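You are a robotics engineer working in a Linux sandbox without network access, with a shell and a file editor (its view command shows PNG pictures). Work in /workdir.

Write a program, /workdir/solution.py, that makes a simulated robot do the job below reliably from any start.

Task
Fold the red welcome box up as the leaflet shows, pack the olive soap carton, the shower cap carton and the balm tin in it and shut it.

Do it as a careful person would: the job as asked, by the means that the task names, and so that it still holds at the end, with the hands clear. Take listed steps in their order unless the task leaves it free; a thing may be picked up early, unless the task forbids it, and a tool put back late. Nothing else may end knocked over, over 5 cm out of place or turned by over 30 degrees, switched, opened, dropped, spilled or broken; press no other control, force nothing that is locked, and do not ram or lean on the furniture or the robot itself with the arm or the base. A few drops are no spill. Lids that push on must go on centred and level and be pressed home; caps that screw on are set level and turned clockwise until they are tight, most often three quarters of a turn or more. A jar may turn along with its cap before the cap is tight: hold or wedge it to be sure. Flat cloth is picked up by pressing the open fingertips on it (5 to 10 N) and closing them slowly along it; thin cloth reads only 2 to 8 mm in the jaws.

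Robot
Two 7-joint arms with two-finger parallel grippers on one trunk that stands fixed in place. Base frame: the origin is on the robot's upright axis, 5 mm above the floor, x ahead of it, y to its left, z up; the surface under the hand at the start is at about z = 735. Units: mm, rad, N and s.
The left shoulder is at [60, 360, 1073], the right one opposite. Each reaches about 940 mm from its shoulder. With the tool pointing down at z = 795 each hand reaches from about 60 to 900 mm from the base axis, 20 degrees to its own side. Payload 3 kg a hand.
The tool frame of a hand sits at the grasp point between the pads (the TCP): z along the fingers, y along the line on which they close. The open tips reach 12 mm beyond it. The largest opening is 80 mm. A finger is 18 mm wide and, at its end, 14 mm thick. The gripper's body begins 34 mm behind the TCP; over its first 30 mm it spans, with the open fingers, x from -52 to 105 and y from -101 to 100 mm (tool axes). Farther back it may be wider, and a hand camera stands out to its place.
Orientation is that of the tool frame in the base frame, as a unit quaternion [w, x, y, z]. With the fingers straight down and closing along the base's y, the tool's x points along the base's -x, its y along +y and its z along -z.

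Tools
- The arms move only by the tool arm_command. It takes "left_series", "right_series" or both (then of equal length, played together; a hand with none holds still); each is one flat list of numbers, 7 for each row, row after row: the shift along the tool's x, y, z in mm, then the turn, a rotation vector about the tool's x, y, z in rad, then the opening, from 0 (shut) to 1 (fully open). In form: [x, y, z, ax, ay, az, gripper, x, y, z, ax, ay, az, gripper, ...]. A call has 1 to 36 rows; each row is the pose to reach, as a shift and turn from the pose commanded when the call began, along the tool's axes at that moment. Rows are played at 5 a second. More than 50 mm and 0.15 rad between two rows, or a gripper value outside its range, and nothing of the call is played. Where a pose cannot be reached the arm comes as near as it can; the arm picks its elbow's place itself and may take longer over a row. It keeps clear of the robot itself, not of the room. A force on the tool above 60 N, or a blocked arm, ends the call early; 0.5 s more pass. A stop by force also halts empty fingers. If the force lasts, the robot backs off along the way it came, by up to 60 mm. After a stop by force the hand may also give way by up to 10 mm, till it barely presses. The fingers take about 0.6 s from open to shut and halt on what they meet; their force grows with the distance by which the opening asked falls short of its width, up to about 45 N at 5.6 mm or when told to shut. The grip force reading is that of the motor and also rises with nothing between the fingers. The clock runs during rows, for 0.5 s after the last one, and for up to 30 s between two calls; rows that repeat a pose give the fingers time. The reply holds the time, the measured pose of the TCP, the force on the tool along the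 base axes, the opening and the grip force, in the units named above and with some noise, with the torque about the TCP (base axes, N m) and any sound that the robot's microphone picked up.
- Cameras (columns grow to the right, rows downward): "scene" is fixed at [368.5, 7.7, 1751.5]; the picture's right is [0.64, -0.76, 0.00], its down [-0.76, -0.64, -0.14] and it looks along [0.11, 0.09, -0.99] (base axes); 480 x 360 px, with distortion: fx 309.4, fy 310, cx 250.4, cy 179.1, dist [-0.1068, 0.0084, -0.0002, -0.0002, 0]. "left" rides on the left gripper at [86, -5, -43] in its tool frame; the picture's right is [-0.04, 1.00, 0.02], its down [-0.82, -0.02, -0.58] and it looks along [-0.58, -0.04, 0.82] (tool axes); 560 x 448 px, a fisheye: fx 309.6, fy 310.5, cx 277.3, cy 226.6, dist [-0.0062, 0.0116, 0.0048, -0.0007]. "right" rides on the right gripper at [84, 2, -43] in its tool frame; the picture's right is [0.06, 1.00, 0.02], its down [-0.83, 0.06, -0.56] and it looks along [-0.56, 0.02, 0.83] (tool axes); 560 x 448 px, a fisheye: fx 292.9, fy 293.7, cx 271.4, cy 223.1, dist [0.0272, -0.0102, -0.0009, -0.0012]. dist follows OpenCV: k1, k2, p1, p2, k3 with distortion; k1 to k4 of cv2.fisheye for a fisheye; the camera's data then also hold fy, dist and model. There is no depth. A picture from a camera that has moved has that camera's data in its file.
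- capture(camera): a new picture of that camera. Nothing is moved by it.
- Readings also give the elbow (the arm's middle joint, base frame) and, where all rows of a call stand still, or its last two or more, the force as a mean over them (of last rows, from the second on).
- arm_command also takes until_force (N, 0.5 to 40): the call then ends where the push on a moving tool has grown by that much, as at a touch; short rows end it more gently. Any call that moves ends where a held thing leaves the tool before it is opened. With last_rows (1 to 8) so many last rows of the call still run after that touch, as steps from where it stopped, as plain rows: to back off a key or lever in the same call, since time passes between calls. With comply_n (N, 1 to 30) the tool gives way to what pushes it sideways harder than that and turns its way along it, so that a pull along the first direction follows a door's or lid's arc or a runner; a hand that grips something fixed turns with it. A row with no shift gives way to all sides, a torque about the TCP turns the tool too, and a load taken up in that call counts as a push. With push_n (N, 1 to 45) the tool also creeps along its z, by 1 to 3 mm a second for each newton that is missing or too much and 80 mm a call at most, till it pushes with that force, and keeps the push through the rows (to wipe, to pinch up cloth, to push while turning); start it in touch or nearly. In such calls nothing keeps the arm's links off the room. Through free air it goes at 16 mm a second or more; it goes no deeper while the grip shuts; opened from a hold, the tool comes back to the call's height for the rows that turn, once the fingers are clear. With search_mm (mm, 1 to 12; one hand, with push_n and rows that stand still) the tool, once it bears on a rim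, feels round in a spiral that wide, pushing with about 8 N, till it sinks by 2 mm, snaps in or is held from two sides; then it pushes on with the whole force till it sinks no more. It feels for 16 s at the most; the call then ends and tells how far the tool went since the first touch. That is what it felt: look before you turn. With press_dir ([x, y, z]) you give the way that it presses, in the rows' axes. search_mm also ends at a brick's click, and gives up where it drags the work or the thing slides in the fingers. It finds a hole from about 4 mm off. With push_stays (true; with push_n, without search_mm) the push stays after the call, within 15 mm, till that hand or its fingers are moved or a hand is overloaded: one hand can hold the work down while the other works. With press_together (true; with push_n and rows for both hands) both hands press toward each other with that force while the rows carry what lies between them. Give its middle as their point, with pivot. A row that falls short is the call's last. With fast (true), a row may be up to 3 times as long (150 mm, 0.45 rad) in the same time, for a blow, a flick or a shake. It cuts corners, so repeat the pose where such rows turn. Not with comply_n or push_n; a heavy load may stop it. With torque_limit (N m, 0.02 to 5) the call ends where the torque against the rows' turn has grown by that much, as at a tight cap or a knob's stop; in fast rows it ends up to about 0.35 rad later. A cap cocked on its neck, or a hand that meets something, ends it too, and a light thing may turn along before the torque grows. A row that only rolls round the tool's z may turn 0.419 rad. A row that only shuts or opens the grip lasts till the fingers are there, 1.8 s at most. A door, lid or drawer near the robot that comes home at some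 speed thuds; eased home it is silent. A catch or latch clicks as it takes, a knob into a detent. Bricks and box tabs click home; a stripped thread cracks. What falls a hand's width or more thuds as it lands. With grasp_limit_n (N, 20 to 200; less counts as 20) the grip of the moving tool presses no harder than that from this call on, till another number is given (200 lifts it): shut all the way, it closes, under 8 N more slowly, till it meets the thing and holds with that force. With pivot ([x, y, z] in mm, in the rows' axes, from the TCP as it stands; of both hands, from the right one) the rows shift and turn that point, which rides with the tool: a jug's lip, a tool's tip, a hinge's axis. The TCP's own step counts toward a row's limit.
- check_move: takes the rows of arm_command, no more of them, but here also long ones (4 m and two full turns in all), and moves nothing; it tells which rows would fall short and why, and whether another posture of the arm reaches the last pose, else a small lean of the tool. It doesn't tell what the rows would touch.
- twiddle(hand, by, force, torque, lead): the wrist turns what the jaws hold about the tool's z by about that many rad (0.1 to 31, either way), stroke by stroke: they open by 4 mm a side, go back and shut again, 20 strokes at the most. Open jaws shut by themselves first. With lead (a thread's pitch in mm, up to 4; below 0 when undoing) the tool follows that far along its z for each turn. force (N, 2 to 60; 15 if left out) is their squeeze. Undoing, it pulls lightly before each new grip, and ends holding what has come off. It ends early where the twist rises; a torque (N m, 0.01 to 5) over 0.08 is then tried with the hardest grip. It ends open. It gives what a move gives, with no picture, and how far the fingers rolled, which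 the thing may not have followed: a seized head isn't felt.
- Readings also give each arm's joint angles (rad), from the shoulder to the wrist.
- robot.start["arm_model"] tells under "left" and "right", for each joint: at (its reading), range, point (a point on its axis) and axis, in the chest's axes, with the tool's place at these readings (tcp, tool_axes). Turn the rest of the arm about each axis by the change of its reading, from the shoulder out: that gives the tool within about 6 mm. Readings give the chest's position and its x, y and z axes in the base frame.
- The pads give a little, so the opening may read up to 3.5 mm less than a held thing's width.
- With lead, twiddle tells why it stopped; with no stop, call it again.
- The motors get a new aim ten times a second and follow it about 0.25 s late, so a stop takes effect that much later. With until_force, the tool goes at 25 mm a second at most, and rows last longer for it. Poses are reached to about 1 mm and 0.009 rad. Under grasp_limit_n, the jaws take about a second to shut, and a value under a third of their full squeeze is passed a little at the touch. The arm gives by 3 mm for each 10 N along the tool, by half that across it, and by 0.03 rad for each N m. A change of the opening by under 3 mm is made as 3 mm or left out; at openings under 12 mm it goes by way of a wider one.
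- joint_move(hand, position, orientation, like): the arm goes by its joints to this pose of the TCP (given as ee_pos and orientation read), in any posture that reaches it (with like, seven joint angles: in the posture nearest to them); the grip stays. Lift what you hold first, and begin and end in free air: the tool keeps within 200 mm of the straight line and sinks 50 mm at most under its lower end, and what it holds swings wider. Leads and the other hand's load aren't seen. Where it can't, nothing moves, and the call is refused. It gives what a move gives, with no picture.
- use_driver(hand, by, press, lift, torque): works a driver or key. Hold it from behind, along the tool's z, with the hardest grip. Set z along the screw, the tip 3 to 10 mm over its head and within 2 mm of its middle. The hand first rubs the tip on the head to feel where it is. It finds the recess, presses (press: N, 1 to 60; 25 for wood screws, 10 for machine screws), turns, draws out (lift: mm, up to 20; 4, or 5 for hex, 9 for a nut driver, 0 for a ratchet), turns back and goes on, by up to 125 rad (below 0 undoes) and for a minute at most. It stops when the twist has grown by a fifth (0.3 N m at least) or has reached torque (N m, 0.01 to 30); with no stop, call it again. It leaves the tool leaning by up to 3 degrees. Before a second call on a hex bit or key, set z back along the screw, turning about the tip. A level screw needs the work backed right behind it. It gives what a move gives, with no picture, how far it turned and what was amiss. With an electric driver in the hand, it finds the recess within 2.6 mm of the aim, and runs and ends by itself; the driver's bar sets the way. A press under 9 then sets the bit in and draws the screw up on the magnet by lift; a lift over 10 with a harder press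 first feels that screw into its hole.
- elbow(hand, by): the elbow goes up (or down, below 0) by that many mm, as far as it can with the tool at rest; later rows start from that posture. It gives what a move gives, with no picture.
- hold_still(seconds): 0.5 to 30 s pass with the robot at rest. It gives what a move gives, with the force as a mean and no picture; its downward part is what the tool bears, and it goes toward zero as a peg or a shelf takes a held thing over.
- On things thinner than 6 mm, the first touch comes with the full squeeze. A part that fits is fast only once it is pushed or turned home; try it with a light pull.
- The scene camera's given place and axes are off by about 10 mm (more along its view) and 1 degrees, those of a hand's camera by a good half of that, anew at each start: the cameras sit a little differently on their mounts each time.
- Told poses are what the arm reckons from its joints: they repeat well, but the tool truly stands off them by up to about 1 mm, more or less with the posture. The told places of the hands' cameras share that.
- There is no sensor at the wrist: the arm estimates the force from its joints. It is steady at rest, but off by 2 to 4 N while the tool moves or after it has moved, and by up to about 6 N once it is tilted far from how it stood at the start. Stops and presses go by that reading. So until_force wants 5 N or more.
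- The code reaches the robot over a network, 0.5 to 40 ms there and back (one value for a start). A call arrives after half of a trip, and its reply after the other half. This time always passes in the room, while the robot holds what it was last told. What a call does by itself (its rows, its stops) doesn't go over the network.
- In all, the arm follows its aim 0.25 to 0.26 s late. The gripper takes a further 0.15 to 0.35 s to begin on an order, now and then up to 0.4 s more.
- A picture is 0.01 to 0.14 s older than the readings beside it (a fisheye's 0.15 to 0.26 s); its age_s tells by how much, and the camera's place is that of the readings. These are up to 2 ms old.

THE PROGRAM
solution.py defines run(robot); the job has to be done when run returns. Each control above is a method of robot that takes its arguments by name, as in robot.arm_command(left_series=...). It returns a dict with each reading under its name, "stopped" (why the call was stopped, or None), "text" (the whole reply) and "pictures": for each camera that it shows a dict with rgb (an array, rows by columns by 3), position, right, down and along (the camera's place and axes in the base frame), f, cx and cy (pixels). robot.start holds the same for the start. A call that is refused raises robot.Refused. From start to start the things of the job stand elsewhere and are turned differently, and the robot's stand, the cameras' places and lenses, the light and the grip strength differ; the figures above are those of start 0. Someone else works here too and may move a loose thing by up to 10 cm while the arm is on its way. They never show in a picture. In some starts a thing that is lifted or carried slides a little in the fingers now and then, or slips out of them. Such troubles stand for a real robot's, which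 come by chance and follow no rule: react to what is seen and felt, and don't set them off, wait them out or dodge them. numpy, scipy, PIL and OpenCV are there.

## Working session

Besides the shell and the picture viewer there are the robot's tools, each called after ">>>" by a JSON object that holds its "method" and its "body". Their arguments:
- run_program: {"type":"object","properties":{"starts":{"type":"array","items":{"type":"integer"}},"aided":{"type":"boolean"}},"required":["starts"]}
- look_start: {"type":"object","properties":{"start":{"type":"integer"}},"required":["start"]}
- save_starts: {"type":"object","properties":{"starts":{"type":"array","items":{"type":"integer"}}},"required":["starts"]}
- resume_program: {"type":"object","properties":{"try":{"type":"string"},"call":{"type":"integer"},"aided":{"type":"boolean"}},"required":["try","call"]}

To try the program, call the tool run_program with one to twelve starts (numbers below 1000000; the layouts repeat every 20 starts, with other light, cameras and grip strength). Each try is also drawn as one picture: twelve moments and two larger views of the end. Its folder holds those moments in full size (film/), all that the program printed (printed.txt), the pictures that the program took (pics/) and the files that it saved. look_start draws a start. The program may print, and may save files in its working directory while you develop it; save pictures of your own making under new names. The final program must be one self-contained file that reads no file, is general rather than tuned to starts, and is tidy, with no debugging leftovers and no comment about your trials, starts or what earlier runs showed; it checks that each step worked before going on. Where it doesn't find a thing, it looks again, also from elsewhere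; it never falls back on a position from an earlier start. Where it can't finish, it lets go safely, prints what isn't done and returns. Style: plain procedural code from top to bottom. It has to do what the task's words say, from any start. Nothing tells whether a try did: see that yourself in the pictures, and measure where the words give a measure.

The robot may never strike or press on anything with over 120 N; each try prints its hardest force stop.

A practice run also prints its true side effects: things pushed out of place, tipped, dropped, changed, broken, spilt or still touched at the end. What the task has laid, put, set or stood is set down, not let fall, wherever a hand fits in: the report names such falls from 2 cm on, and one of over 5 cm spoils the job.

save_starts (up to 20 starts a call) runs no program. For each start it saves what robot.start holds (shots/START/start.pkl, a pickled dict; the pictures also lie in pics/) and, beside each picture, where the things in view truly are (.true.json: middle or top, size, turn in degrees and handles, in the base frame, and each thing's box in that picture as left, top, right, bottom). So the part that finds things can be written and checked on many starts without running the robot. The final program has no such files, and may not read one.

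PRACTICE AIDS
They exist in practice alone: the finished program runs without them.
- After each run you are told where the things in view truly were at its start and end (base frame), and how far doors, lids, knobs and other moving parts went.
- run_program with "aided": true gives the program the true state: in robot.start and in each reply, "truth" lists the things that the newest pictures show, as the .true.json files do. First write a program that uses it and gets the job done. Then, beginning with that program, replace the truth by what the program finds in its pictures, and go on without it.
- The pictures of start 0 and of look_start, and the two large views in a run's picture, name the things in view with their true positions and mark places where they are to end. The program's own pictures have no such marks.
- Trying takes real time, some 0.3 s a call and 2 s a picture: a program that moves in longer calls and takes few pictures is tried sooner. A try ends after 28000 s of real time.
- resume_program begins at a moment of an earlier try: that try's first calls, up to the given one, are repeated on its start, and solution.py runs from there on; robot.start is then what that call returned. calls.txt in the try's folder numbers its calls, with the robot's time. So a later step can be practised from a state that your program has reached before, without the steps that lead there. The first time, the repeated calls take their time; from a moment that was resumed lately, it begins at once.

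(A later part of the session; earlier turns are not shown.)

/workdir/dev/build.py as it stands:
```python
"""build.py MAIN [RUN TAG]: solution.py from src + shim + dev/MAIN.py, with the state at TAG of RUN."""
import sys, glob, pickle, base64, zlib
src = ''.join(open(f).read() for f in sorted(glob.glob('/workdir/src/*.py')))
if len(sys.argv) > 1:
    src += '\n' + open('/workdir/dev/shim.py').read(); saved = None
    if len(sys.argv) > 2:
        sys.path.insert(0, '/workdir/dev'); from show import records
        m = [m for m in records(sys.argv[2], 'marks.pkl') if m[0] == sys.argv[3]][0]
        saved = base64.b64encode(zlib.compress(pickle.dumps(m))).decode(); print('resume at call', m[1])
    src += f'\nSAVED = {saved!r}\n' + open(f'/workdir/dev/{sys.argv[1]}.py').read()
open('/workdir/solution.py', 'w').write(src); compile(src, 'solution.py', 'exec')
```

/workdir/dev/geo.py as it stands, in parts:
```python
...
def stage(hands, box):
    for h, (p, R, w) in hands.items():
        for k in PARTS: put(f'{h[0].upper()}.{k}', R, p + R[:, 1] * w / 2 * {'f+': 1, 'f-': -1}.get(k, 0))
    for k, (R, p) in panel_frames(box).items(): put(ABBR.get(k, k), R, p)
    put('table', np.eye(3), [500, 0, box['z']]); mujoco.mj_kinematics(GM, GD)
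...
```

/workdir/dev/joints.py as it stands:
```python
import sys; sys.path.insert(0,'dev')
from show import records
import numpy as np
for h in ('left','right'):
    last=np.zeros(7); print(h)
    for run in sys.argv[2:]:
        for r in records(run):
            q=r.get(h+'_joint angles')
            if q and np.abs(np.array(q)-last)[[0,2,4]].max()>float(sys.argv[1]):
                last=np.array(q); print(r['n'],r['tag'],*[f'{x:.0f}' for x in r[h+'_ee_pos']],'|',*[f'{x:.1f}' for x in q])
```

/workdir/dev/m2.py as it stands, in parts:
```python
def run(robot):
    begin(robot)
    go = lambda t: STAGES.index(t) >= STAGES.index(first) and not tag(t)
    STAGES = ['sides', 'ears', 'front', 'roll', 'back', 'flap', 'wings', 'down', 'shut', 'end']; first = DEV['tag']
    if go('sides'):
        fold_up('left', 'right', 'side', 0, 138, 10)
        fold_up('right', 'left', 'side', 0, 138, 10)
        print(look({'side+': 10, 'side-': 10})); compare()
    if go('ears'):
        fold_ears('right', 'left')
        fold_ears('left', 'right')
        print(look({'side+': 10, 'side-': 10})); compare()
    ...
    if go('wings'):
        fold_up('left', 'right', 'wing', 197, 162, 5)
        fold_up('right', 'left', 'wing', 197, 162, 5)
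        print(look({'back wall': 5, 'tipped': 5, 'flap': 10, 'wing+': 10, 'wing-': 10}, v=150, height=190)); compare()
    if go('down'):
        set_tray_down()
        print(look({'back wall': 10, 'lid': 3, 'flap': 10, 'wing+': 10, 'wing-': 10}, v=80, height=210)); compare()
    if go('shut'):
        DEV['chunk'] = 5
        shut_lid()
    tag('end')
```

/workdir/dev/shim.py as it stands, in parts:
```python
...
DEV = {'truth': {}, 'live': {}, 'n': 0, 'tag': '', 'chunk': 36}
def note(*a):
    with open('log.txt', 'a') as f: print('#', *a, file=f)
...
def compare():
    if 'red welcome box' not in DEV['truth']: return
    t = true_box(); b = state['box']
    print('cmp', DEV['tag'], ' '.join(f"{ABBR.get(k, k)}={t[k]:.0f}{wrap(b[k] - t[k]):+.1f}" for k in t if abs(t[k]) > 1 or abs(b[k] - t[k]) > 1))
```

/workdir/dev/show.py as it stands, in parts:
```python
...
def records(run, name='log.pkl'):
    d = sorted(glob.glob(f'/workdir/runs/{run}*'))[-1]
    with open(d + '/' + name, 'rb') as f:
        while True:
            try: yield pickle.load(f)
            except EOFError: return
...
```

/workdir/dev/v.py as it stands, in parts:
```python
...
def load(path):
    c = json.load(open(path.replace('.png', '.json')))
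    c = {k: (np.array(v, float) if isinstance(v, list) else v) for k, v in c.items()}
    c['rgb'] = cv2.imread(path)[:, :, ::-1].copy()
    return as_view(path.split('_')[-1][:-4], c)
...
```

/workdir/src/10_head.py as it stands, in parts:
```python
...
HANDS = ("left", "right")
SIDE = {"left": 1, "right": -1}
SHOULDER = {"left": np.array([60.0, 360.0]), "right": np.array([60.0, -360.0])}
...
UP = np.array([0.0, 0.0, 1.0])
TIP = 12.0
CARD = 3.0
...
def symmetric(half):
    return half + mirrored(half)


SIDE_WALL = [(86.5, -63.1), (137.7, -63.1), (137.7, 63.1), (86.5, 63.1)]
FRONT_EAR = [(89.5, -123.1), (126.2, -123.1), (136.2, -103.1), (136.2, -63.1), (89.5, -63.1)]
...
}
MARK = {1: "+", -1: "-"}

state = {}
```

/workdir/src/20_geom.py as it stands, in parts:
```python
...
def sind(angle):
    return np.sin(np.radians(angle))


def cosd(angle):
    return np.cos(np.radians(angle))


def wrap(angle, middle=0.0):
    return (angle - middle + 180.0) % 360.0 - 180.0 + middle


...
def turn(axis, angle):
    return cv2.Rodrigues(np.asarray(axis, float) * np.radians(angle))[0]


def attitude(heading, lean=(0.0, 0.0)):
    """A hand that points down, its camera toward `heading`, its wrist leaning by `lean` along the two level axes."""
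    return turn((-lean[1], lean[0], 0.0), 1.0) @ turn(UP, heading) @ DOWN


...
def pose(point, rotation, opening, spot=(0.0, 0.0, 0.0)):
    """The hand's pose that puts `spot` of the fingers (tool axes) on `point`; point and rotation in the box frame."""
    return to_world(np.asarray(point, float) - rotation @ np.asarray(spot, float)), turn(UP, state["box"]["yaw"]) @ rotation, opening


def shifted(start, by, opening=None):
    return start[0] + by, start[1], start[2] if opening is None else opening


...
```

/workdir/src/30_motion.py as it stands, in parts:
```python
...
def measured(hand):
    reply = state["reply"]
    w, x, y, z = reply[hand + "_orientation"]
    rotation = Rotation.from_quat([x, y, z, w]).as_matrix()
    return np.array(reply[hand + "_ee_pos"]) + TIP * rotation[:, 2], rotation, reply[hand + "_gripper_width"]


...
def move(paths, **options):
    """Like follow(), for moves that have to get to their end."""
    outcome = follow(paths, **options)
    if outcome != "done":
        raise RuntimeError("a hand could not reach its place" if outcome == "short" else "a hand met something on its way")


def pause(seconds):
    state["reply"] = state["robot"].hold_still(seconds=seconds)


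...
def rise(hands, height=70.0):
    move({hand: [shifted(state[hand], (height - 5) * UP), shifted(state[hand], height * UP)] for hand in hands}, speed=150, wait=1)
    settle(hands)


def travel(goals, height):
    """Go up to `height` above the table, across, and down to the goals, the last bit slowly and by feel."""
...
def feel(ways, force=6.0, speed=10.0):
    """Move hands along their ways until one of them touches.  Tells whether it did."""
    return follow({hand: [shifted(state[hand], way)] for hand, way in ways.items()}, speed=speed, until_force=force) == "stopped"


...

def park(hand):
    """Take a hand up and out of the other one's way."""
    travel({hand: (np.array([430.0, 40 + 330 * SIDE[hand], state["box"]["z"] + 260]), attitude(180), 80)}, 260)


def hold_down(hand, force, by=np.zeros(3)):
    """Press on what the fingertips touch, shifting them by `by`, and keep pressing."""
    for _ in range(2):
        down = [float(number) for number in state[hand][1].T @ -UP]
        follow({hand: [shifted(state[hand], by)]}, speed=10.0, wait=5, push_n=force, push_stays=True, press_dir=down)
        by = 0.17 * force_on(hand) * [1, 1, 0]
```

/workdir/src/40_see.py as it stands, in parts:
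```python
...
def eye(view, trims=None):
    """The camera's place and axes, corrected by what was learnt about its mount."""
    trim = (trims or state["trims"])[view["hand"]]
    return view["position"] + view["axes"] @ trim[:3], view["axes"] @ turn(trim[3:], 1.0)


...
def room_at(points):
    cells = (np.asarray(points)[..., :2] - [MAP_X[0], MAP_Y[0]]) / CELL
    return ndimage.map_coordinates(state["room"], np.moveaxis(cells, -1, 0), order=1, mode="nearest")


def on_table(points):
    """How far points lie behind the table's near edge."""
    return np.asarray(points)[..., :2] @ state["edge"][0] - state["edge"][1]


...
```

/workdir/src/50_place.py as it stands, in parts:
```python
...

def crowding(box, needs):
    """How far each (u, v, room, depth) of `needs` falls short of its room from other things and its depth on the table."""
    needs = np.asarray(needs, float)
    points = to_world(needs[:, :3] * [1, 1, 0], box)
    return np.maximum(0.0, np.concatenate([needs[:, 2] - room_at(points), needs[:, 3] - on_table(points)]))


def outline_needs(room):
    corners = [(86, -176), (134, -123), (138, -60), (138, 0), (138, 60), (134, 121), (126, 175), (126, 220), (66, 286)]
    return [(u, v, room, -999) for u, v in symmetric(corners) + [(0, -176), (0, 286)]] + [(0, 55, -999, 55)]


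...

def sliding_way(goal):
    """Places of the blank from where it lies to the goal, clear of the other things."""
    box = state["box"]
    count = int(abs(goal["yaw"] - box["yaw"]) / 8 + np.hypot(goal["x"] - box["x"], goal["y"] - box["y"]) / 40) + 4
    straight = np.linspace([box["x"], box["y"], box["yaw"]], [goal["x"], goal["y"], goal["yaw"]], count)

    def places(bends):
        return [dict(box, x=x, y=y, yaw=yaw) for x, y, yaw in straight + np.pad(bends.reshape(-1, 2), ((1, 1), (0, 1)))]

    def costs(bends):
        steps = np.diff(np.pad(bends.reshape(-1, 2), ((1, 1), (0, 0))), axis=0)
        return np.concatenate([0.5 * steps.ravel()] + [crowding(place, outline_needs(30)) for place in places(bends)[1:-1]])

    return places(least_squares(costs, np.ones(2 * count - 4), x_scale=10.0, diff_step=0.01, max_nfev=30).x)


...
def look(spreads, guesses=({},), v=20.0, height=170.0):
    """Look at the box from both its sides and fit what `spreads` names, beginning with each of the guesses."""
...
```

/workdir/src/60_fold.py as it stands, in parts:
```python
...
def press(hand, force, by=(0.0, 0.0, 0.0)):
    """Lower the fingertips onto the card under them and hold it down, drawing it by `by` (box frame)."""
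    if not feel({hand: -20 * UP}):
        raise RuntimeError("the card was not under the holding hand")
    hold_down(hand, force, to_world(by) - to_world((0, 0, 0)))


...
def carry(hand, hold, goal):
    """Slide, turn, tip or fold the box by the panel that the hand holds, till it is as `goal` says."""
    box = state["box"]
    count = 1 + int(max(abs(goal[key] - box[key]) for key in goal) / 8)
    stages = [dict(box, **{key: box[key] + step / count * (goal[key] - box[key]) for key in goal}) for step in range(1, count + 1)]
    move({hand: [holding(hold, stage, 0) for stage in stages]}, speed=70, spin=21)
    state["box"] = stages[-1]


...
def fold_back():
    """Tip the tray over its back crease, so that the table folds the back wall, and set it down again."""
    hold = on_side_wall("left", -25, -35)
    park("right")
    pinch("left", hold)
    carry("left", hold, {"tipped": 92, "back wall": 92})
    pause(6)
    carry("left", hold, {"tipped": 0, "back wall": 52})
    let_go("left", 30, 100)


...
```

```bash
cd /workdir && python3 - <<'E'
p='src/50_place.py'; s=open(p).read()
a=s.index('def crowding('); b=s.index('def sliding_way(')
s=s[:a]+'''def crowding(places, yaw, needs):
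    """For places (x, y) of the box: how far each (u, v, room, depth) of `needs` lacks room from other things and depth on the table."""
    needs = np.asarray(needs, float)
    points = np.asarray(places)[..., None, :] + needs[:, :2] @ turn(UP, yaw)[:2, :2].T
    return np.maximum(0.0, np.concatenate([needs[:, 2] - room_at(points), needs[:, 3] - on_table(points)], axis=-1))


def best_place(job):
    """The place for a job where the box and the hands have room and the wrists are in easy reach."""
    yaws, needs, wrists = STATIONS[job]
    places = np.mgrid[350:950:8.0, -100:500:8.0].reshape(2, -1).T
    options = []
    for yaw in yaws:
        costs = np.sum(crowding(places, yaw, needs) ** 2, axis=1) + 2 * abs(yaw - yaws[0])
        for hand in HANDS:
            for wrist in wrists[hand]:
                reach = np.linalg.norm(places + turn(UP, yaw)[:2, :2] @ wrist - SHOULDER[hand], axis=1)
                costs += ((reach - 590) / 45) ** 4
        options.append((costs.min(), *places[costs.argmin()], yaw))
    note('place', job, min(options))
    _, x, y, yaw = min(options)
    return {"x": x, "y": y, "yaw": wrap(yaw, state["box"]["yaw"])}


'''+s[b:]
s=s.replace('crowding(place, outline_needs(30))','crowding((place["x"], place["y"]), place["yaw"], FLAT_NEEDS)')
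open(p,'w').write(s)
p='src/10_head.py'; s=open(p).read()
s=s.replace('''MARK = {1: "+", -1: "-"}
''','''MARK = {1: "+", -1: "-"}

FLAT_RIM = symmetric([(30, -176), (86, -176), (134, -123), (138, -60), (138, 0), (138, 60), (134, 121), (126, 220), (66, 286)])
LID_RIM = symmetric([(88, 20), (88, 117), (126, 220), (66, 286)])
FLAT_NEEDS = clear(FLAT_RIM, 30) + backed([(0, 55)], 55)

# job: (the box's turns, the best first; where it needs room and table; where the wrists get to)
STATIONS = {
    "walls": ((65, 55, 75, 85), FLAT_NEEDS + clear([(-175, 0), (175, 0)], 20) + clear([(250, 70), (220, -90)], 0) + backed(symmetric([(60, 25)]), 25),
              {"left": [(150, 0), (140, 75), (110, -110)], "right": [(-150, 0), (-140, -75), (-110, 110), (-94, 0)]}),
    "front": ((15, -10, 0, 25, 35, 45), clear(LID_RIM + symmetric([(88, -176), (88, -90)]) + [(-45, -270), (-20, -225)], 25) + clear([(195, 60)], 0) + backed([(0, 55), (-87, -66)], 60),
              {"left": [(86, 123), (86, -170)], "right": [(0, -228), (30, -60)]}),
    "back": ((5, -10, 15, 25, 35), clear(LID_RIM + symmetric([(88, -70)]), 25) + clear([(195, -60), (195, 150)], 0) + backed([(-40, 66), (0, 180)], 50),
             {"left": [(86, -170), (86, 280), (0, 400), (0, 136)], "right": [(-150, 80)]}),
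    "wings": ((70, 60, 80, 50), clear(LID_RIM + symmetric([(88, -50), (170, 197)]), 20) + clear([(245, 267), (215, 107)], 0) + backed(symmetric([(46, 230)]), 25),
              {"left": [(150, 197), (84, 197), (0, 350)], "right": [(-150, 197), (-84, 197)]}),
    "lid": ((10, -10, 0, 20, 30, 40), clear(LID_RIM + symmetric([(88, -70)]), 25) + clear([(-25, -200), (130, 0)], 5) + backed([(0, 0), (0, 150)], 60) + backed([(-87, -66)], 10),
            {"left": [(25, 330), (25, -28), (0, 350)], "right": [(55, 0), (-25, -240)]}),
}
''').replace('''SIDE_WALL =''','''def clear(points, room):
    return [(u, v, room, -np.inf) for u, v in points]


def backed(points, depth):
    return [(u, v, -np.inf, depth) for u, v in points]


SIDE_WALL =''')
open(p,'w').write(s)
import re
p='src/60_fold.py'; s=open(p).read()
names=iter(['front','wings','lid'])
s=re.sub(r'best_place\(\[.*\)\)\n', lambda m: f'best_place("{next(names)}"))\n', s)
s=s.replace('''    carry("left", hold, {"tipped": 92''','''    carry("left", hold, best_place("back"))
    carry("left", hold, {"tipped": 92''').replace('park("right")','park(HANDS)')
open(p,'w').write(s)
p='src/30_motion.py'; s=open(p).read()
a=s.index('def park('); b=s.index('def hold_down(')
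s=s[:a]+'''def park(hands):
    """Take hands up to their own sides, and untwist an arm whose joints have wandered toward their ends."""
    travel({hand: (np.array([490.0, 70 + 290 * SIDE[hand], state["box"]["z"] + 270]), attitude(180), 80) for hand in hands}, 270)
    for hand in hands:
        if np.abs(state["reply"][hand + "_joint angles"])[[0, 2, 4]].max() > 1.0:
            try:
                state["reply"] = state["robot"].joint_move(hand=hand, position=(state[hand][0] + TIP * UP).tolist(),
                                                           orientation=[0.0, 0.0, 1.0, 0.0], like=[0.0, -0.1, 0.0, 2.3, 0.0, 0.9, 0.0])
                state[hand] = measured(hand)
            except state["robot"].Refused:
                print("The", hand, "arm could not be untwisted.")


'''+s[b:]
open(p,'w').write(s)
p='src/80_shut.py'; s=open(p).read()
s=s.replace('''    box = state["box"]
''','''    box = state["box"]
    park(HANDS)
''')
open(p,'w').write(s)
E
python3 dev/build.py m2 030 down
```

```text
resume at call 248
```

>>> {"method": "resume_program", "body": {"try": "030_start18", "call": 248, "aided": true}}

```text
start 18: the program ran to its end; ended at 572 s after 50 calls; force stops 0; side effects: welcome box lid is still touched; picture: runs/032_start18/film.png
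truly, at the start (base frame, mm): red welcome box middle [567.0, 247.0, 741.0], turned 164.0 degrees; olive soap carton middle [529.0, -200.0, 753.0], turned 131.0 degrees; red welcome box inside top [567.0, 245.0, 742.0], turned 164.0 degrees; shower cap carton middle [634.0, -197.0, 752.0], turned -31.0 degrees; balm tin middle [459.0, -164.0, 751.0], turned 43.0 degrees; red welcome box front wall middle [593.0, 336.0, 741.0], turned to -0.0 degrees (shut 90.0, open 0.0); red welcome box wall top middle [601.0, 363.0, 741.0], turned to -0.0 degrees (shut 90.0, open 0.0); red welcome box right side middle [460.0, 278.0, 741.0], turned to -0.0 degrees (shut 90.0, open 0.0); red welcome box right front ear middle [485.0, 367.0, 741.0], turned to -0.0 degrees (shut 90.0, open 0.0); red welcome box inner wall middle [609.0, 391.0, 741.0], turned to -0.0 degrees (shut 90.0, open 0.0); toiletries tray middle [549.0, -189.0, 745.0], turned 72.0 degrees; red welcome box back wall middle [542.0, 158.0, 741.0], turned to -0.0 degrees (shut 90.0, open 0.0); fire extinguisher middle [804.0, -422.0, 908.0], turned -177.0 degrees; red welcome box right back ear middle [434.0, 190.0, 741.0], turned to 0.0 degrees (shut 90.0, open 0.0); red welcome box left side middle [675.0, 216.0, 741.0], turned to -0.0 degrees (shut 90.0, open 0.0); red welcome box left front ear middle [701.0, 305.0, 741.0], turned to -0.0 degrees (shut 90.0, open 0.0)
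truly, at the end (base frame, mm): red welcome box middle [571.0, 12.0, 741.0], turned -10.0 degrees; olive soap carton middle [529.0, -200.0, 753.0], turned 131.0 degrees; red welcome box inside top [572.0, 13.0, 742.0], turned -10.0 degrees; shower cap carton middle [634.0, -197.0, 752.0], turned -31.0 degrees; balm tin middle [459.0, -164.0, 751.0], turned 43.0 degrees; red welcome box lid middle [579.0, 54.0, 837.0], turned to 56.7 degrees (shut 90.0, open 0.0); red welcome box wall top middle [560.0, -51.0, 792.0], turned to 89.8 degrees (shut 90.0, open 0.0); red welcome box lid flap middle [569.0, -3.0, 895.0], turned to 22.4 degrees (shut 90.0, open 0.0); red welcome box front wall middle [560.0, -54.0, 766.0], turned to 89.4 degrees (shut 90.0, open 0.0); red welcome box inner wall middle [561.0, -47.0, 766.0], turned to 89.4 degrees (shut 90.0, open 0.0); red welcome box right lid wing middle [655.0, 23.0, 827.0], turned to 93.8 degrees (shut 90.0, open 0.0); red welcome box left lid wing middle [496.0, 52.0, 827.0], turned to 93.7 degrees (shut 90.0, open 0.0); red welcome box back wall middle [584.0, 85.0, 765.0], turned to 72.5 degrees (shut 90.0, open 0.0); red welcome box right back ear middle [640.0, 64.0, 766.0], turned to 88.6 degrees (shut 90.0, open 0.0); red welcome box right side middle [657.0, -4.0, 766.0], turned to 90.0 degrees (shut 90.0, open 0.0); red welcome box left back ear middle [525.0, 85.0, 766.0], turned to 88.3 degrees (shut 90.0, open 0.0)
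truly, parts that move: red welcome box front wall turns from 90 (shut) to 0 (open) degrees: -0 at the start, -0 to 90.5 on the way, 89.4 at the end; red welcome box wall top turns from 90 (shut) to 0 (open) degrees: -0 at the start, -0 to 89.8 on the way, 89.8 at the end; red welcome box right side turns from 90 (shut) to 0 (open) degrees: -0 at the start, -0 to 90.1 on the way, 90 at the end; red welcome box right front ear turns from 90 (shut) to 0 (open) degrees: -0 at the start, -0 to -0 on the way, -0 at the end; red welcome box inner wall turns from 90 (shut) to 0 (open) degrees: -0 at the start, -0 to 89.7 on the way, 89.4 at the end; red welcome box back wall turns from 90 (shut) to 0 (open) degrees: -0 at the start, -0 to 90.5 on the way, 72.5 at the end; red welcome box right back ear turns from 90 (shut) to 0 (open) degrees: 0 at the start, 0 to 90.1 on the way, 88.6 at the end; red welcome box left side turns from 90 (shut) to 0 (open) degrees: -0 at the start, -0 to 89.2 on the way, 89.2 at the end
0.8227513227513228
cmp down x=573+0.0 y=66-0.8 z=739-0.7 S+=90-0.1 S-=89+0.8 FE+=90+0.4 FE-=90+0.4 BE+=86-1.4 BE-=86-0.8 FW=89+0.6 WT=90+0.5 IW=90+0.3 BW=40+0.2 W+=94+5.4 W-=94+7.9 FL=67+1.0
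```

```bash
cd /workdir && G=1 python3 dev/show.py 032 shut,tuck; python3 dev/joints.py 0.6 032
```

```text
== shut
263 t505 L(119.7,108.9,269.8)F(2,0,0)w80.0 R(-139.8,34.1,269.8)F(0,1,0)w80.0 box(0,7,0,7) S+90 S-89 BE+86 BE-86 WT90 IW90 BW40 W+94 W-94 FL67
264 t506 L(69.3,155.6,270.0)F(-1,2,1) R(-125.6,-45.4,270.6)F(0,1,0) box(0,1,0,0) FW89
265 t508 L(18.6,202.8,269.8)F(0,0,1) R(-112.0,-125.4,270.5)F(0,0,0)
266 t510 L(-31.5,249.5,270.1)F(0,0,0) R(-98.3,-206.1,270.2)F(-1,1,0)
267 t511 L(-82.4,296.5,269.8)F(0,0,-1) R(-84.0,-285.2,270.7)F(-1,0,0)
268 t512 L(-82.0,296.1,269.9)F(0,1,-1) R(-83.8,-286.0,270.5)F(-1,0,0)
269 t514
270 t516 L(-51.9,270.6,258.8)F(0,1,1)w0.0 R(-67.3,-220.6,258.8)F(0,1,1)w58.9
271 t518 L(-13.8,241.1,243.5)F(0,1,2) R(-45.9,-139.1,244.2)F(0,-2,0)w34.9
272 t520 L(25.5,211.8,229.8)F(0,2,1) R(-24.8,-58.2,230.1)F(1,-1,0)w10.9
273 t521 L(24.0,212.5,102.6)F(-2,0,0) R(-25.0,-58.1,89.6)F(0,1,-1)w0.0
274 t522 L(24.0,212.3,82.7)F(0,0,1) R(-25.2,-57.8,70.0)F(0,1,0) [L.block~FL:3]
275 t524 R(-25.3,-57.7,61.2)F(-1,-1,-1) box(0,0,0,0) [L.block~FL:3] STOP 
276 t526 R(-25.0,-57.4,60.9)F(-5,0,15) box(1,1,0,0) [L.block~FL:3]
277 t528 R(-25.0,-57.4,60.9)F(-3,0,14) [L.block~FL:3]
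278 t530 L(24.2,179.3,102.1)F(-1,-1,1) r(-25.0,-57.4,60.9)F(-3,0,14) BW49 FL69 [L.body~FL:6 L.block~FL:3]
279 t532 L(24.7,143.5,125.0)F(0,0,1) r(-25.0,-57.4,60.9)F(-3,0,14) BE+88 BW62 LID2 FL67
280 t533 L(24.1,95.2,140.8)F(1,0,0) r(-25.0,-57.5,60.9)F(-2,0,14) BE+89 BW80 LID4
281 t535 L(25.1,44.5,136.8)F(0,4,1) r(-24.7,-58.5,61.2)F(-4,-2,14) box(1,-1,0,-1) BE+90 FW90 BW90 LID18
282 t536 L(24.6,9.5,115.7)F(2,2,-1) r(-24.6,-58.6,61.2)F(-3,-2,14) box(1,0,0,0) LID45
283 t538 R(-25.2,-93.3,83.1)F(0,0,0) box(1,-15,-3,0) FW89 LID37
== tuck
284 t539 L(24.7,-6.5,94.5)F(0,1,2) box(2,-16,-3,0) BE-90 LID56
285 t541 l(27.5,-2.8,101.2)F(0,9,14) R(-24.8,-78.6,98.3)F(-1,-8,-4) box(4,-17,-6,0) LID49 FL75 [R.f+~FL:-3 R.f-~FL:-4]
286 t543 l(26.5,-5.3,99.8)F(1,5,12) R(-25.8,-62.4,80.7)F(0,-6,-5) box(3,-18,-9,0) LID50 FL110 [R.body~FL:7 R.f+~FL:-3 R.f-~FL:-5]
287 t544 l(26.3,-5.9,99.8)F(0,4,12) R(-25.3,-53.6,78.5)F(0,-4,-6) box(2,-19,-10,0) FL124 [R.body~LID:-5 R.body~W+:0 R.body~FL:-7 R.f-~FL:-4 L.block~R.block:21]
288 t546 L(26.9,-9.1,92.9)F(1,4,14) R(-25.1,-58.4,67.9)F(0,-6,-4) box(3,-18,-9,0) BW88 LID58 FL120 [R.body~LID:-5 R.body~W+:1 R.body~FL:-6 R.f-~FL:-3 L.block~R.block:23]
289 t547 L(26.7,-12.2,85.5)F(0,6,15) R(-25.0,-62.9,56.7)F(1,-3,-3) box(4,-18,-9,0) LID65 FL116 [R.body~LID:-5 R.body~W+:1 R.body~FL:-5 R.f-~FL:-3 L.block~R.block:25]
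290 t548 L(26.7,-12.2,84.9)F(-1,7,16) R(-25.0,-63.0,56.2)F(1,-2,0) [R.body~LID:-5 R.body~W+:0 R.body~FL:-5 R.f-~FL:-3 L.block~R.block:25]
291 t550 R(-25.3,-131.4,85.7)F(-1,2,0) box(2,-21,-7,0) BW86 LID75 FL70
292 t551 L(24.4,-17.4,65.5)F(2,-1,4) box(3,-16,-7,0) BW90 LID81 FL59
293 t553 L(25.4,-18.9,59.5)F(-1,1,11) box(4,-16,-7,0) LID86 FL27
294 t554 L(25.5,-19.1,57.9)F(-1,2,13) LID87 FL14
295 t555 L(25.5,-19.2,57.1)F(0,1,13) FL3
296 t560 l(25.5,-19.2,57.0)F(0,1,13)
297 t562 L(25.4,-19.4,120.3)F(0,0,2) box(-2,-54,-10,0) BE+89 BE-88 BW72 LID57 FL22
298 t572
left
249 down 491 359 1022 | 1.1 -0.6 -1.0 2.5 -0.6 1.0 0.4
250 down 490 360 1020 | -0.1 -0.3 0.1 2.5 0.0 0.9 -0.0
251 down 498 152 825 | 0.8 0.4 -0.6 2.6 -0.9 -0.3 -0.7
255 down 573 321 772 | -1.2 1.0 1.0 2.2 -0.9 0.6 -2.7
259 down 723 146 961 | -0.4 0.9 1.0 1.5 -0.8 1.2 -2.3
265 shut 592 268 1020 | -1.0 0.1 1.2 2.2 -0.1 0.9 -1.0
267 shut 491 362 1020 | -1.0 -0.5 1.0 2.5 0.5 1.0 -0.4
269 shut 490 360 1020 | -0.1 -0.3 0.1 2.5 0.0 0.9 -0.0
273 shut 597 283 852 | 0.0 0.4 0.1 2.2 0.7 0.7 -2.1
293 tuck 599 46 810 | 0.6 0.6 -0.1 1.9 0.1 0.6 -1.1
right
271 shut 527 -79 993 | 0.3 0.0 0.2 2.3 0.7 0.7 -1.0
274 shut 548 -0 817 | 0.2 0.6 0.4 2.1 1.3 0.5 -2.3
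286 tuck 547 -3 830 | 0.1 0.6 0.5 2.1 0.7 0.3 -1.7
```

```bash
cd /workdir && cat > src/80_shut.py <<'E'


# ---------------------------------------------------------------- shutting

def rising(angle):
    """The direction that rises by `angle` from the way in which the flat lid lay."""
    return np.array([0.0, cosd(angle), sind(angle)])


def lid_end(wall, lid):
    return np.array([0.0, 66.6, CARD / 2]) + 51 * rising(wall) + 123 * rising(wall + lid)


def behind_lid(wall, lid):
    """Fingers against the lid's outer face near its end, with the back wall and the lid at these angles."""
    corner = lid_end(wall, lid) + rising(wall + lid - 90) * CARD / 2 - 25 * rising(max(wall + lid, 62))
    return pose(corner, attitude(90, (0, 28)), 0, (-8.5, 0, 0))


def behind_wall(wall, gap):
    """Open fingers behind the back wall's top, as a stop for the box."""
    corner = np.array([0.0, 66.6 + gap, CARD / 2]) + 44 * rising(wall) + rising(wall - 90) * CARD / 2
    return pose(corner, attitude(90, (0, 31)), 80, (-8.5, 0, 0))


def astride_lid(wall, lid, flap, lean):
    """One finger on the flap's outer face and the other over the lid."""
    slope = wall + lid + flap
    outer = 13.0 * (slope < 180 + lean)
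    corner = lid_end(wall, lid) + (22 + outer) * rising(slope) + rising(slope - 90) * CARD / 2
    return pose(corner, attitude(180, (0, -lean)), 34, (0, -17 - outer, 0))


def raise_lid():
    """Hold the front wall down and push the back wall upright and the lid half over, so that the lid stays standing."""
    box = state["box"]
    park(HANDS)
    travel({"right": pose((0, -64, 64), attitude(-90, (0, -42)), 0, (8.5, 0, 0)), "left": behind_lid(box["back wall"] - 7, box["lid"])}, 230)
    press("right", 14)
    path = [behind_lid(*angles) for angles in np.linspace((box["back wall"], box["lid"]), (89, max(15, box["lid"])), 8)]
    move({"left": path + [behind_lid(89, lid) for lid in np.linspace(max(15, box["lid"]), 52, 5)]}, speed=70)
    pause(4)
    move({"left": [behind_lid(*angles) for angles in np.linspace((89, 52), (50, 22), 8)]}, speed=80)
    rise(["right"], 40)
    box.update({"back wall": 58.0, "lid": 30.0})


def shut_lid():
    """Lead the lid down with the flap bent in, while the left hand backs the box, and press it home."""
    box = state["box"]
    start = box["back wall"] + box["lid"]
    paths = {"left": [], "right": []}
    for slope in np.linspace(start, 163, 16):
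        wall = np.interp(slope, [start, max(150, start + 5)], [box["back wall"], 88])
        flap = np.interp(slope, [start, start + 0.5 * (155 - start), 155], [box["flap"], 82, 108])
        paths["left"].append(behind_wall(wall, np.interp(slope, [90, 115], [45, 0])))
        paths["right"].append(astride_lid(wall, slope - wall, flap, np.interp(slope, [90, 125], [0, 22])))
    travel({"left": paths["left"][0], "right": pose((0, -120, 220), attitude(180), 34)}, 220)
    travel({"right": shifted(paths["right"][0], 8 * UP)}, 220)
    move(paths, speed=40, spin=20)
    move({"right": [pose((0, v, z), attitude(180, (0, -lean)), 34, (0, -17, 0)) for v, z, lean in ((-57, 62, 22), (-61, 56, 0))],
          "left": [behind_wall(88, 0), behind_wall(90, 0)]}, speed=10, spin=10)
    move({"right": [pose((0, v, 59), attitude(180), 34) for v in (-44, -22)]}, speed=30)
    feel({"right": -8 * UP}, 10, 6)
    pause(8)
    rise(["right"])
    move({"left": [behind_wall(90, 25)]})
    rise(["left"])
    pause(10)
    box.update({"back wall": 88.0, "lid": 91.0, "flap": 90.0})
E
python3 - <<'E'
p='/workdir/dev/m2.py'; s=open(p).read()
s=s.replace("'shut', 'end'","'shut', 'tuck', 'end'").replace("""        DEV['chunk'] = 5
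        shut_lid()
""","""        raise_lid()
        print(look({'back wall': 10, 'lid': 10, 'flap': 10}, [{'lid': a} for a in (22, 30, 38)], v=40, height=210)); compare()
    if go('tuck'):
        DEV['chunk'] = 5
        shut_lid()
""")
open(p,'w').write(s)
E
python3 dev/build.py m2 032 shut
```

```text
resume at call 262
```

>>> {"method": "resume_program", "body": {"try": "032_start18", "call": 262, "aided": true}}

```text
start 18: the program crashed; ended at 552 s after 21 calls; force stops 0; side effects: none; picture: runs/033_start18/film.png
truly, at the start (base frame, mm): red welcome box middle [567.0, 247.0, 741.0], turned 164.0 degrees; olive soap carton middle [529.0, -200.0, 753.0], turned 131.0 degrees; red welcome box inside top [567.0, 245.0, 742.0], turned 164.0 degrees; shower cap carton middle [634.0, -197.0, 752.0], turned -31.0 degrees; balm tin middle [459.0, -164.0, 751.0], turned 43.0 degrees; red welcome box front wall middle [593.0, 336.0, 741.0], turned to -0.0 degrees (shut 90.0, open 0.0); red welcome box wall top middle [601.0, 363.0, 741.0], turned to -0.0 degrees (shut 90.0, open 0.0); red welcome box right side middle [460.0, 278.0, 741.0], turned to -0.0 degrees (shut 90.0, open 0.0); red welcome box right front ear middle [485.0, 367.0, 741.0], turned to -0.0 degrees (shut 90.0, open 0.0); red welcome box inner wall middle [609.0, 391.0, 741.0], turned to -0.0 degrees (shut 90.0, open 0.0); toiletries tray middle [549.0, -189.0, 745.0], turned 72.0 degrees; red welcome box back wall middle [542.0, 158.0, 741.0], turned to -0.0 degrees (shut 90.0, open 0.0); fire extinguisher middle [804.0, -422.0, 908.0], turned -177.0 degrees; red welcome box right back ear middle [434.0, 190.0, 741.0], turned to 0.0 degrees (shut 90.0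, open 0.0); red welcome box left side middle [675.0, 216.0, 741.0], turned to -0.0 degrees (shut 90.0, open 0.0); red welcome box left front ear middle [701.0, 305.0, 741.0], turned to -0.0 degrees (shut 90.0, open 0.0)
truly, at the end (base frame, mm): red welcome box middle [573.0, -25.0, 782.0], turned 0.0 degrees; olive soap carton middle [529.0, -200.0, 753.0], turned 131.0 degrees; red welcome box inside top [573.0, -22.0, 782.0], turned 0.0 degrees; shower cap carton middle [634.0, -197.0, 752.0], turned -31.0 degrees; balm tin middle [459.0, -164.0, 751.0], turned 43.0 degrees; red welcome box lid flap middle [574.0, 204.0, 799.0], turned to 46.2 degrees (shut 90.0, open 0.0); red welcome box lid middle [574.0, 137.0, 760.0], turned to 18.8 degrees (shut 90.0, open 0.0); red welcome box left lid wing middle [493.0, 133.0, 779.0], turned to 94.1 degrees (shut 90.0, open 0.0); red welcome box right lid wing middle [654.0, 133.0, 779.0], turned to 93.8 degrees (shut 90.0, open 0.0); red welcome box wall top middle [573.0, -42.0, 862.0], turned to 90.5 degrees (shut 90.0, open 0.0); red welcome box back wall middle [574.0, 53.0, 741.0], turned to 38.8 degrees (shut 90.0, open 0.0); red welcome box inner wall middle [573.0, -55.0, 840.0], turned to 88.7 degrees (shut 90.0, open 0.0); red welcome box front wall middle [573.0, -61.0, 844.0], turned to 89.4 degrees (shut 90.0, open 0.0); red welcome box left back ear middle [515.0, 42.0, 762.0], turned to 86.1 degrees (shut 90.0, open 0.0); red welcome box right back ear middle [631.0, 42.0, 762.0], turned to 86.7 degrees (shut 90.0, open 0.0); red welcome box left front ear middle [516.0, -58.0, 842.0], turned to 89.6 degrees (shut 90.0, open 0.0)
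truly, parts that move: red welcome box front wall turns from 90 (shut) to 0 (open) degrees: -0 at the start, -0 to 90.5 on the way, 89.4 at the end; red welcome box wall top turns from 90 (shut) to 0 (open) degrees: -0 at the start, -0 to 90.5 on the way, 90.5 at the end; red welcome box right side turns from 90 (shut) to 0 (open) degrees: -0 at the start, -0 to 90.1 on the way, 90.1 at the end; red welcome box right front ear turns from 90 (shut) to 0 (open) degrees: -0 at the start, -0 to -0 on the way, -0 at the end; red welcome box inner wall turns from 90 (shut) to 0 (open) degrees: -0 at the start, -0 to 89.7 on the way, 88.7 at the end; red welcome box back wall turns from 90 (shut) to 0 (open) degrees: -0 at the start, -0 to 90.5 on the way, 38.8 at the end; red welcome box right back ear turns from 90 (shut) to 0 (open) degrees: 0 at the start, 0 to 87.5 on the way, 86.7 at the end; red welcome box left side turns from 90 (shut) to 0 (open) degrees: -0 at the start, -0 to 89.3 on the way, 89.3 at the end
0.7329700272479565
cmp shut x=574-0.0 y=55-0.7 z=739-0.7 S+=90-0.1 S-=89+0.7 FE+=90+0.4 FE-=90+0.4 BE+=87-2.4 BE-=87-1.8 FW=89+0.6 WT=90-0.5 IW=89+1.3 BW=48-0.5 LID=23+0.4 W+=94+5.4 W-=94+7.9 FL=45+22.2
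Traceback (most recent call last):
  File "solution.py", line 1052, in run
    shut_lid()
    ~~~~~~~~^^
  File "solution.py", line 931, in shut_lid
    travel({"right": shifted(paths["right"][0], 8 * UP)}, 220)
    ~~~~~~^^^^^^^^^^^^^^^^^^^^^^^^^^^^^^^^^^^^^^^^^^^^^^^^^^^^
  File "solution.py", line 283, in travel
    move(across, wait=1)
    ~~~~^^^^^^^^^^^^^^^^
  File "solution.py", line 250, in move
    raise RuntimeError("a hand could not reach its place" if outcome == "short" else "a hand met something on its way")
RuntimeError: a hand could not reach its place
```

```bash
cd /workdir && G=1 python3 dev/show.py 033 shut,tuck | grep -E "[A-Z][A-Z+-][0-9-]|box|STOP|\||==|~"
```

```text
== shut
263 t509 L(-82.5,296.7,270.0)F(1,-1,0)w80.0 R(-83.6,-285.5,270.8)F(0,0,0)w80.0 box(0,1,0,0) BE+86 BE-86 FW89 WT90 IW90 BW40 W+94 W-94 FL67
265 t516 L(-0.6,208.7,89.0)F(1,0,0)w0.0 R(-0.6,-58.3,89.0)F(0,1,1)w19.9 box(0,-3,0,0) S+90 S-89
266 t517 L(-0.4,209.0,69.3)F(-1,0,3) R(0.5,-58.3,70.0)F(0,0,-1)w0.0 box(0,-4,0,0)
267 t519 R(0.2,-58.2,61.3)F(0,0,1) [L.block~FL:4] STOP 
268 t520 R(0.4,-57.3,61.0)F(-3,0,14) [L.block~FL:4]
269 t522 R(0.4,-58.1,60.9)F(0,1,13) [L.block~FL:4]
270 t528 L(0.3,1.5,113.1)F(1,4,6) r(1.7,-61.6,61.0)F(0,-7,13) box(2,-9,0,0) BE-90 FW90 BW90 LID46 FL28 [R.block~FL:-2]
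271 t532 l(0.1,1.3,112.5)F(2,3,4) r(1.6,-61.3,60.9)F(0,-6,14) box(2,-8,0,0) FL25 [R.block~FL:-2]
272 t536 L(-0.8,138.9,129.2)F(0,2,1) r(1.2,-59.7,60.8)F(-1,-3,14) box(1,-7,0,0) BE+88 WT90 IW89 BW48 LID23 FL45
273 t537 R(-0.4,-58.4,94.1)F(0,1,0) box(1,-6,0,0) BE-87 FW89
274 t541 L(148.9,38.8,209.5)F(-2,0,2)w80.0 R(-149.2,40.6,210.8)F(-1,-1,1)w80.0 box(1,-10,0,0)
== tuck
278 t545 L(98.4,82.9,219.9)F(-1,1,0) R(-100.4,-5.1,220.0)F(-1,0,1)w65.0 box(0,1,0,0)
280 t548 L(-0.8,149.5,151.6)F(0,1,-1) R(-0.9,-120.4,220.0)F(-1,-1,0)w34.9 box(0,-3,0,0) BW47
281 t549 L(0.4,150.0,48.9)F(0,1,-1) R(-0.1,-120.0,220.8)F(-1,-2,1) box(-3,-89,-1,36) BW39 LID21 [L.body~FL:1]
282 t550 L(-0.2,150.2,28.8)F(0,0,1) box(-1,-94,0,39) LID19 FL46 [L.body~FL:-3]
283 t552 R(-0.2,4.6,219.7)F(0,-1,-1) [L.body~FL:-2] | right hand SHORT: row 5 (row 5: the arm would meet the other arm; short by 27.0 mm and 0.0 rad)
```

```bash
cd /workdir && cat > dev/arm.py <<'E'
import sys,pickle; sys.path.insert(0,'dev')
from show import records
import numpy as np
from scipy.spatial.transform import Rotation as Ro
M=pickle.load(open('shots/18/start.pkl','rb'))['arm_model']
def fk(h,q):
    m=M[h]; R=np.eye(3); t=np.zeros(3); P=[]
    for k in range(7):
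        p=np.array(m['point'][k]); P.append(R@p+t); Q=Ro.from_rotvec(np.array(m['axis'][k])*(q[k]-m['at'][k])).as_matrix()
        t=t+R@(p-Q@p); R=R@Q
    P.append(R@np.array(m['tcp'])+t); return np.array(P)[[0,2,3,4,6,7]]+[0,0,1073]
def gaps(r):
    A,B=[fk(h,r[h+'_joint angles']) for h in ('left','right')]; s=np.linspace(0,1,20)[:,None]; N='upper elbow fore wrist hand'.split()
    return sorted((round(np.linalg.norm((A[i]+s*(A[i+1]-A[i]))[:,None]-(B[j]+s*(B[j+1]-B[j])),axis=-1).min()),N[i],N[j]) for i in range(5) for j in range(5)),A,B
if __name__=='__main__':
    for run,n in [a.split(':') for a in sys.argv[1:]]:
        r=[r for r in records(run) if r['n']==int(n)][0]; g,A,B=gaps(r); print(run,n,g[:6]); print(A[2:].round().tolist(),B[2:].round().tolist())
E
python3 dev/arm.py 033:283 032:287 026:166
```

```text
033 283 [(215, 'wrist', 'hand'), (222, 'fore', 'hand'), (230, 'hand', 'hand'), (238, 'fore', 'wrist'), (238, 'wrist', 'wrist'), (290, 'hand', 'wrist')]
[[293.0, 359.0, 1302.0], [505.0, 270.0, 984.0], [574.0, 263.0, 863.0], [574.0, 211.0, 778.0]] [[220.0, -223.0, 1322.0], [505.0, 5.0, 1177.0], [574.0, 59.0, 1070.0], [574.0, 59.0, 970.0]]
032 287 [(79, 'hand', 'hand'), (129, 'hand', 'wrist'), (146, 'wrist', 'hand'), (151, 'wrist', 'wrist'), (214, 'fore', 'wrist'), (217, 'fore', 'hand')]
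[[268.0, 286.0, 1313.0], [513.0, 141.0, 1042.0], [600.0, 106.0, 940.0], [600.0, 64.0, 849.0]] [[283.0, -287.0, 1300.0], [461.0, -89.0, 1012.0], [548.0, -34.0, 919.0], [548.0, 8.0, 828.0]]
026 166 [(107, 'hand', 'hand'), (154, 'wrist', 'hand'), (166, 'hand', 'wrist'), (171, 'wrist', 'wrist'), (230, 'fore', 'hand'), (230, 'fore', 'wrist')]
[[308.0, 344.0, 1285.0], [508.0, 234.0, 966.0], [608.0, 222.0, 871.0], [622.0, 192.0, 776.0]] [[339.0, -257.0, 1208.0], [562.0, -26.0, 982.0], [623.0, 53.0, 886.0], [608.0, 87.0, 793.0]]
```

```bash
cd /workdir && python3 - <<'E'
p='src/80_shut.py'; s=open(p).read()
s=s.replace('''    corner = lid_end(wall, lid) + rising(wall + lid - 90) * CARD / 2 - 25 * rising(max(wall + lid, 62))
    return pose(corner, attitude(90, (0, 28)), 0, (-8.5, 0, 0))''','''    slope = wall + lid
    corner = lid_end(wall, lid) + rising(slope - 90) * CARD / 2 - 22 * rising(max(slope, 46))
    return pose(corner + [-60, 0, 0], attitude(90, (0, np.interp(slope, [50, 100], [44, 30]))), 0, (-8.5, 0, 0))''')
s=s.replace('pose((0, -64, 64), attitude(-90, (0, -42))','pose((-86, -65, 64), attitude(-90, (0, -45))').replace('press("right", 14)','press("right", 16)')
s=s.replace('box["lid"]), 52, 5)]}','box["lid"]), 70, 7)]}').replace('np.linspace((89, 52), (50, 22), 8)','np.linspace((89, 70), (50, 28), 10)').replace('"lid": 30.0','"lid": 42.0')
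a=s.index('    paths = {"left": []'); b=s.index('    move({"right": [pose((0, v, z)')
s=s[:a]+'''    slopes = np.linspace(start, 138, 9)
    path = [astride_lid(wall, slope - wall, flap, np.interp(slope, [90, 125], [0, 22]))
            for slope, wall, flap in zip(slopes, np.linspace(box["back wall"], 83, 9), np.linspace(box["flap"], 84, 9))]
    travel({"left": shifted(behind_wall(83, 190), 200 * UP), "right": pose((-100, 40, 225), attitude(180), 34)}, 225)
    travel({"right": shifted(path[0], 8 * UP)}, 225)
    move({"right": path}, speed=40, spin=20)
    travel({"left": behind_wall(83, 50)}, 150)
    move({"left": [behind_wall(83, 0)]}, speed=40)
    stages = ((84, 57, 92), (86, 60, 100), (87, 65, 107), (88, 70, 108), (88, 75, 107))
    move({"left": [behind_wall(stage[0], 0) for stage in stages], "right": [astride_lid(*stage, 22) for stage in stages]}, speed=20)
'''+s[b:]
open(p,'w').write(s)
p='dev/m2.py'; s=open(p).read()
s=s.replace("[{'lid': a} for a in (22, 30, 38)]","[{'back wall': a} for a in (50, 56, 62, 68)]"); open(p,'w').write(s)
E
python3 dev/build.py m2 032 shut
```

```text
resume at call 262
```

>>> {"method": "resume_program", "body": {"try": "032_start18", "call": 262, "aided": true}}

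```text
start 18: the program crashed; ended at 592 s after 42 calls; force stops 0; side effects: welcome box lid is still touched; welcome box flap is still touched; picture: runs/034_start18/film.png
truly, at the start (base frame, mm): red welcome box middle [567.0, 247.0, 741.0], turned 164.0 degrees; olive soap carton middle [529.0, -200.0, 753.0], turned 131.0 degrees; red welcome box inside top [567.0, 245.0, 742.0], turned 164.0 degrees; shower cap carton middle [634.0, -197.0, 752.0], turned -31.0 degrees; balm tin middle [459.0, -164.0, 751.0], turned 43.0 degrees; red welcome box front wall middle [593.0, 336.0, 741.0], turned to -0.0 degrees (shut 90.0, open 0.0); red welcome box wall top middle [601.0, 363.0, 741.0], turned to -0.0 degrees (shut 90.0, open 0.0); red welcome box right side middle [460.0, 278.0, 741.0], turned to -0.0 degrees (shut 90.0, open 0.0); red welcome box right front ear middle [485.0, 367.0, 741.0], turned to -0.0 degrees (shut 90.0, open 0.0); red welcome box inner wall middle [609.0, 391.0, 741.0], turned to -0.0 degrees (shut 90.0, open 0.0); toiletries tray middle [549.0, -189.0, 745.0], turned 72.0 degrees; red welcome box back wall middle [542.0, 158.0, 741.0], turned to -0.0 degrees (shut 90.0, open 0.0); fire extinguisher middle [804.0, -422.0, 908.0], turned -177.0 degrees; red welcome box right back ear middle [434.0, 190.0, 741.0], turned to 0.0 degrees (shut 90.0, open 0.0); red welcome box left side middle [675.0, 216.0, 741.0], turned to -0.0 degrees (shut 90.0, open 0.0); red welcome box left front ear middle [701.0, 305.0, 741.0], turned to -0.0 degrees (shut 90.0, open 0.0)
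truly, at the end (base frame, mm): red welcome box middle [585.0, -10.0, 794.0], turned 3.0 degrees; olive soap carton middle [529.0, -200.0, 753.0], turned 131.0 degrees; red welcome box inside top [585.0, -8.0, 795.0], turned 3.0 degrees; shower cap carton middle [634.0, -197.0, 752.0], turned -31.0 degrees; balm tin middle [459.0, -164.0, 751.0], turned 43.0 degrees; red welcome box back wall middle [580.0, 77.0, 812.0], turned to 35.0 degrees (shut 90.0, open 0.0); red welcome box left back ear middle [523.0, 51.0, 821.0], turned to 86.3 degrees (shut 90.0, open 0.0); red welcome box right back ear middle [639.0, 57.0, 823.0], turned to 86.8 degrees (shut 90.0, open 0.0); red welcome box lid middle [576.0, 129.0, 880.0], turned to 20.4 degrees (shut 90.0, open 0.0); red welcome box left side middle [498.0, -16.0, 817.0], turned to 89.1 degrees (shut 90.0, open 0.0); red welcome box right side middle [671.0, -6.0, 821.0], turned to 90.0 degrees (shut 90.0, open 0.0); red welcome box wall top middle [588.0, -76.0, 842.0], turned to 89.5 degrees (shut 90.0, open 0.0); red welcome box inner wall middle [588.0, -71.0, 817.0], turned to 89.7 degrees (shut 90.0, open 0.0); red welcome box front wall middle [589.0, -78.0, 816.0], turned to 89.4 degrees (shut 90.0, open 0.0); red welcome box left lid wing middle [496.0, 111.0, 891.0], turned to 92.5 degrees (shut 90.0, open 0.0); red welcome box right lid wing middle [658.0, 119.0, 894.0], turned to 93.1 degrees (shut 90.0, open 0.0)
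truly, parts that move: red welcome box front wall turns from 90 (shut) to 0 (open) degrees: -0 at the start, -0 to 89.4 on the way, 89.4 at the end; red welcome box wall top turns from 90 (shut) to 0 (open) degrees: -0 at the start, -0 to 89.5 on the way, 89.5 at the end; red welcome box right side turns from 90 (shut) to 0 (open) degrees: -0 at the start, -0 to 90.1 on the way, 90 at the end; red welcome box right front ear turns from 90 (shut) to 0 (open) degrees: -0 at the start, -0 to -0 on the way, -0 at the end; red welcome box inner wall turns from 90 (shut) to 0 (open) degrees: -0 at the start, -0 to 89.7 on the way, 89.7 at the end; red welcome box back wall turns from 90 (shut) to 0 (open) degrees: -0 at the start, -0 to 90 on the way, 35 at the end; red welcome box right back ear turns from 90 (shut) to 0 (open) degrees: 0 at the start, 0 to 89.6 on the way, 86.8 at the end; red welcome box left side turns from 90 (shut) to 0 (open) degrees: -0 at the start, -0 to 89.4 on the way, 89.1 at the end
0.4746987951807229
cmp shut x=578-0.1 y=56-0.9 z=739-0.7 yaw=3-0.2 S+=90-0.1 S-=89+0.9 FE+=90+0.4 FE-=90+0.4 BE+=88-2.6 BE-=87-2.1 FW=89+0.6 WT=90+0.5 IW=90+0.3 BW=45-3.1 LID=33+10.1 W+=94+5.4 W-=94+7.9 FL=62+6.6
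Traceback (most recent call last):
  File "solution.py", line 1054, in run
    shut_lid()
    ~~~~~~~~^^
  File "solution.py", line 940, in shut_lid
    rise(["right"])
    ~~~~^^^^^^^^^^^
  File "solution.py", line 270, in rise
    move({hand: [shifted(state[hand], (height - 5) * UP), shifted(state[hand], height * UP)] for hand in hands}, speed=150, wait=1)
    ~~~~^^^^^^^^^^^^^^^^^^^^^^^^^^^^^^^^^^^^^^^^^^^^^^^^^^^^^^^^^^^^^^^^^^^^^^^^^^^^^^^^^^^^^^^^^^^^^^^^^^^^^^^^^^^^^^^^^^^^^^^^^^^
  File "solution.py", line 250, in move
    raise RuntimeError("a hand could not reach its place" if outcome == "short" else "a hand met something on its way")
RuntimeError: a hand could not reach its place
```

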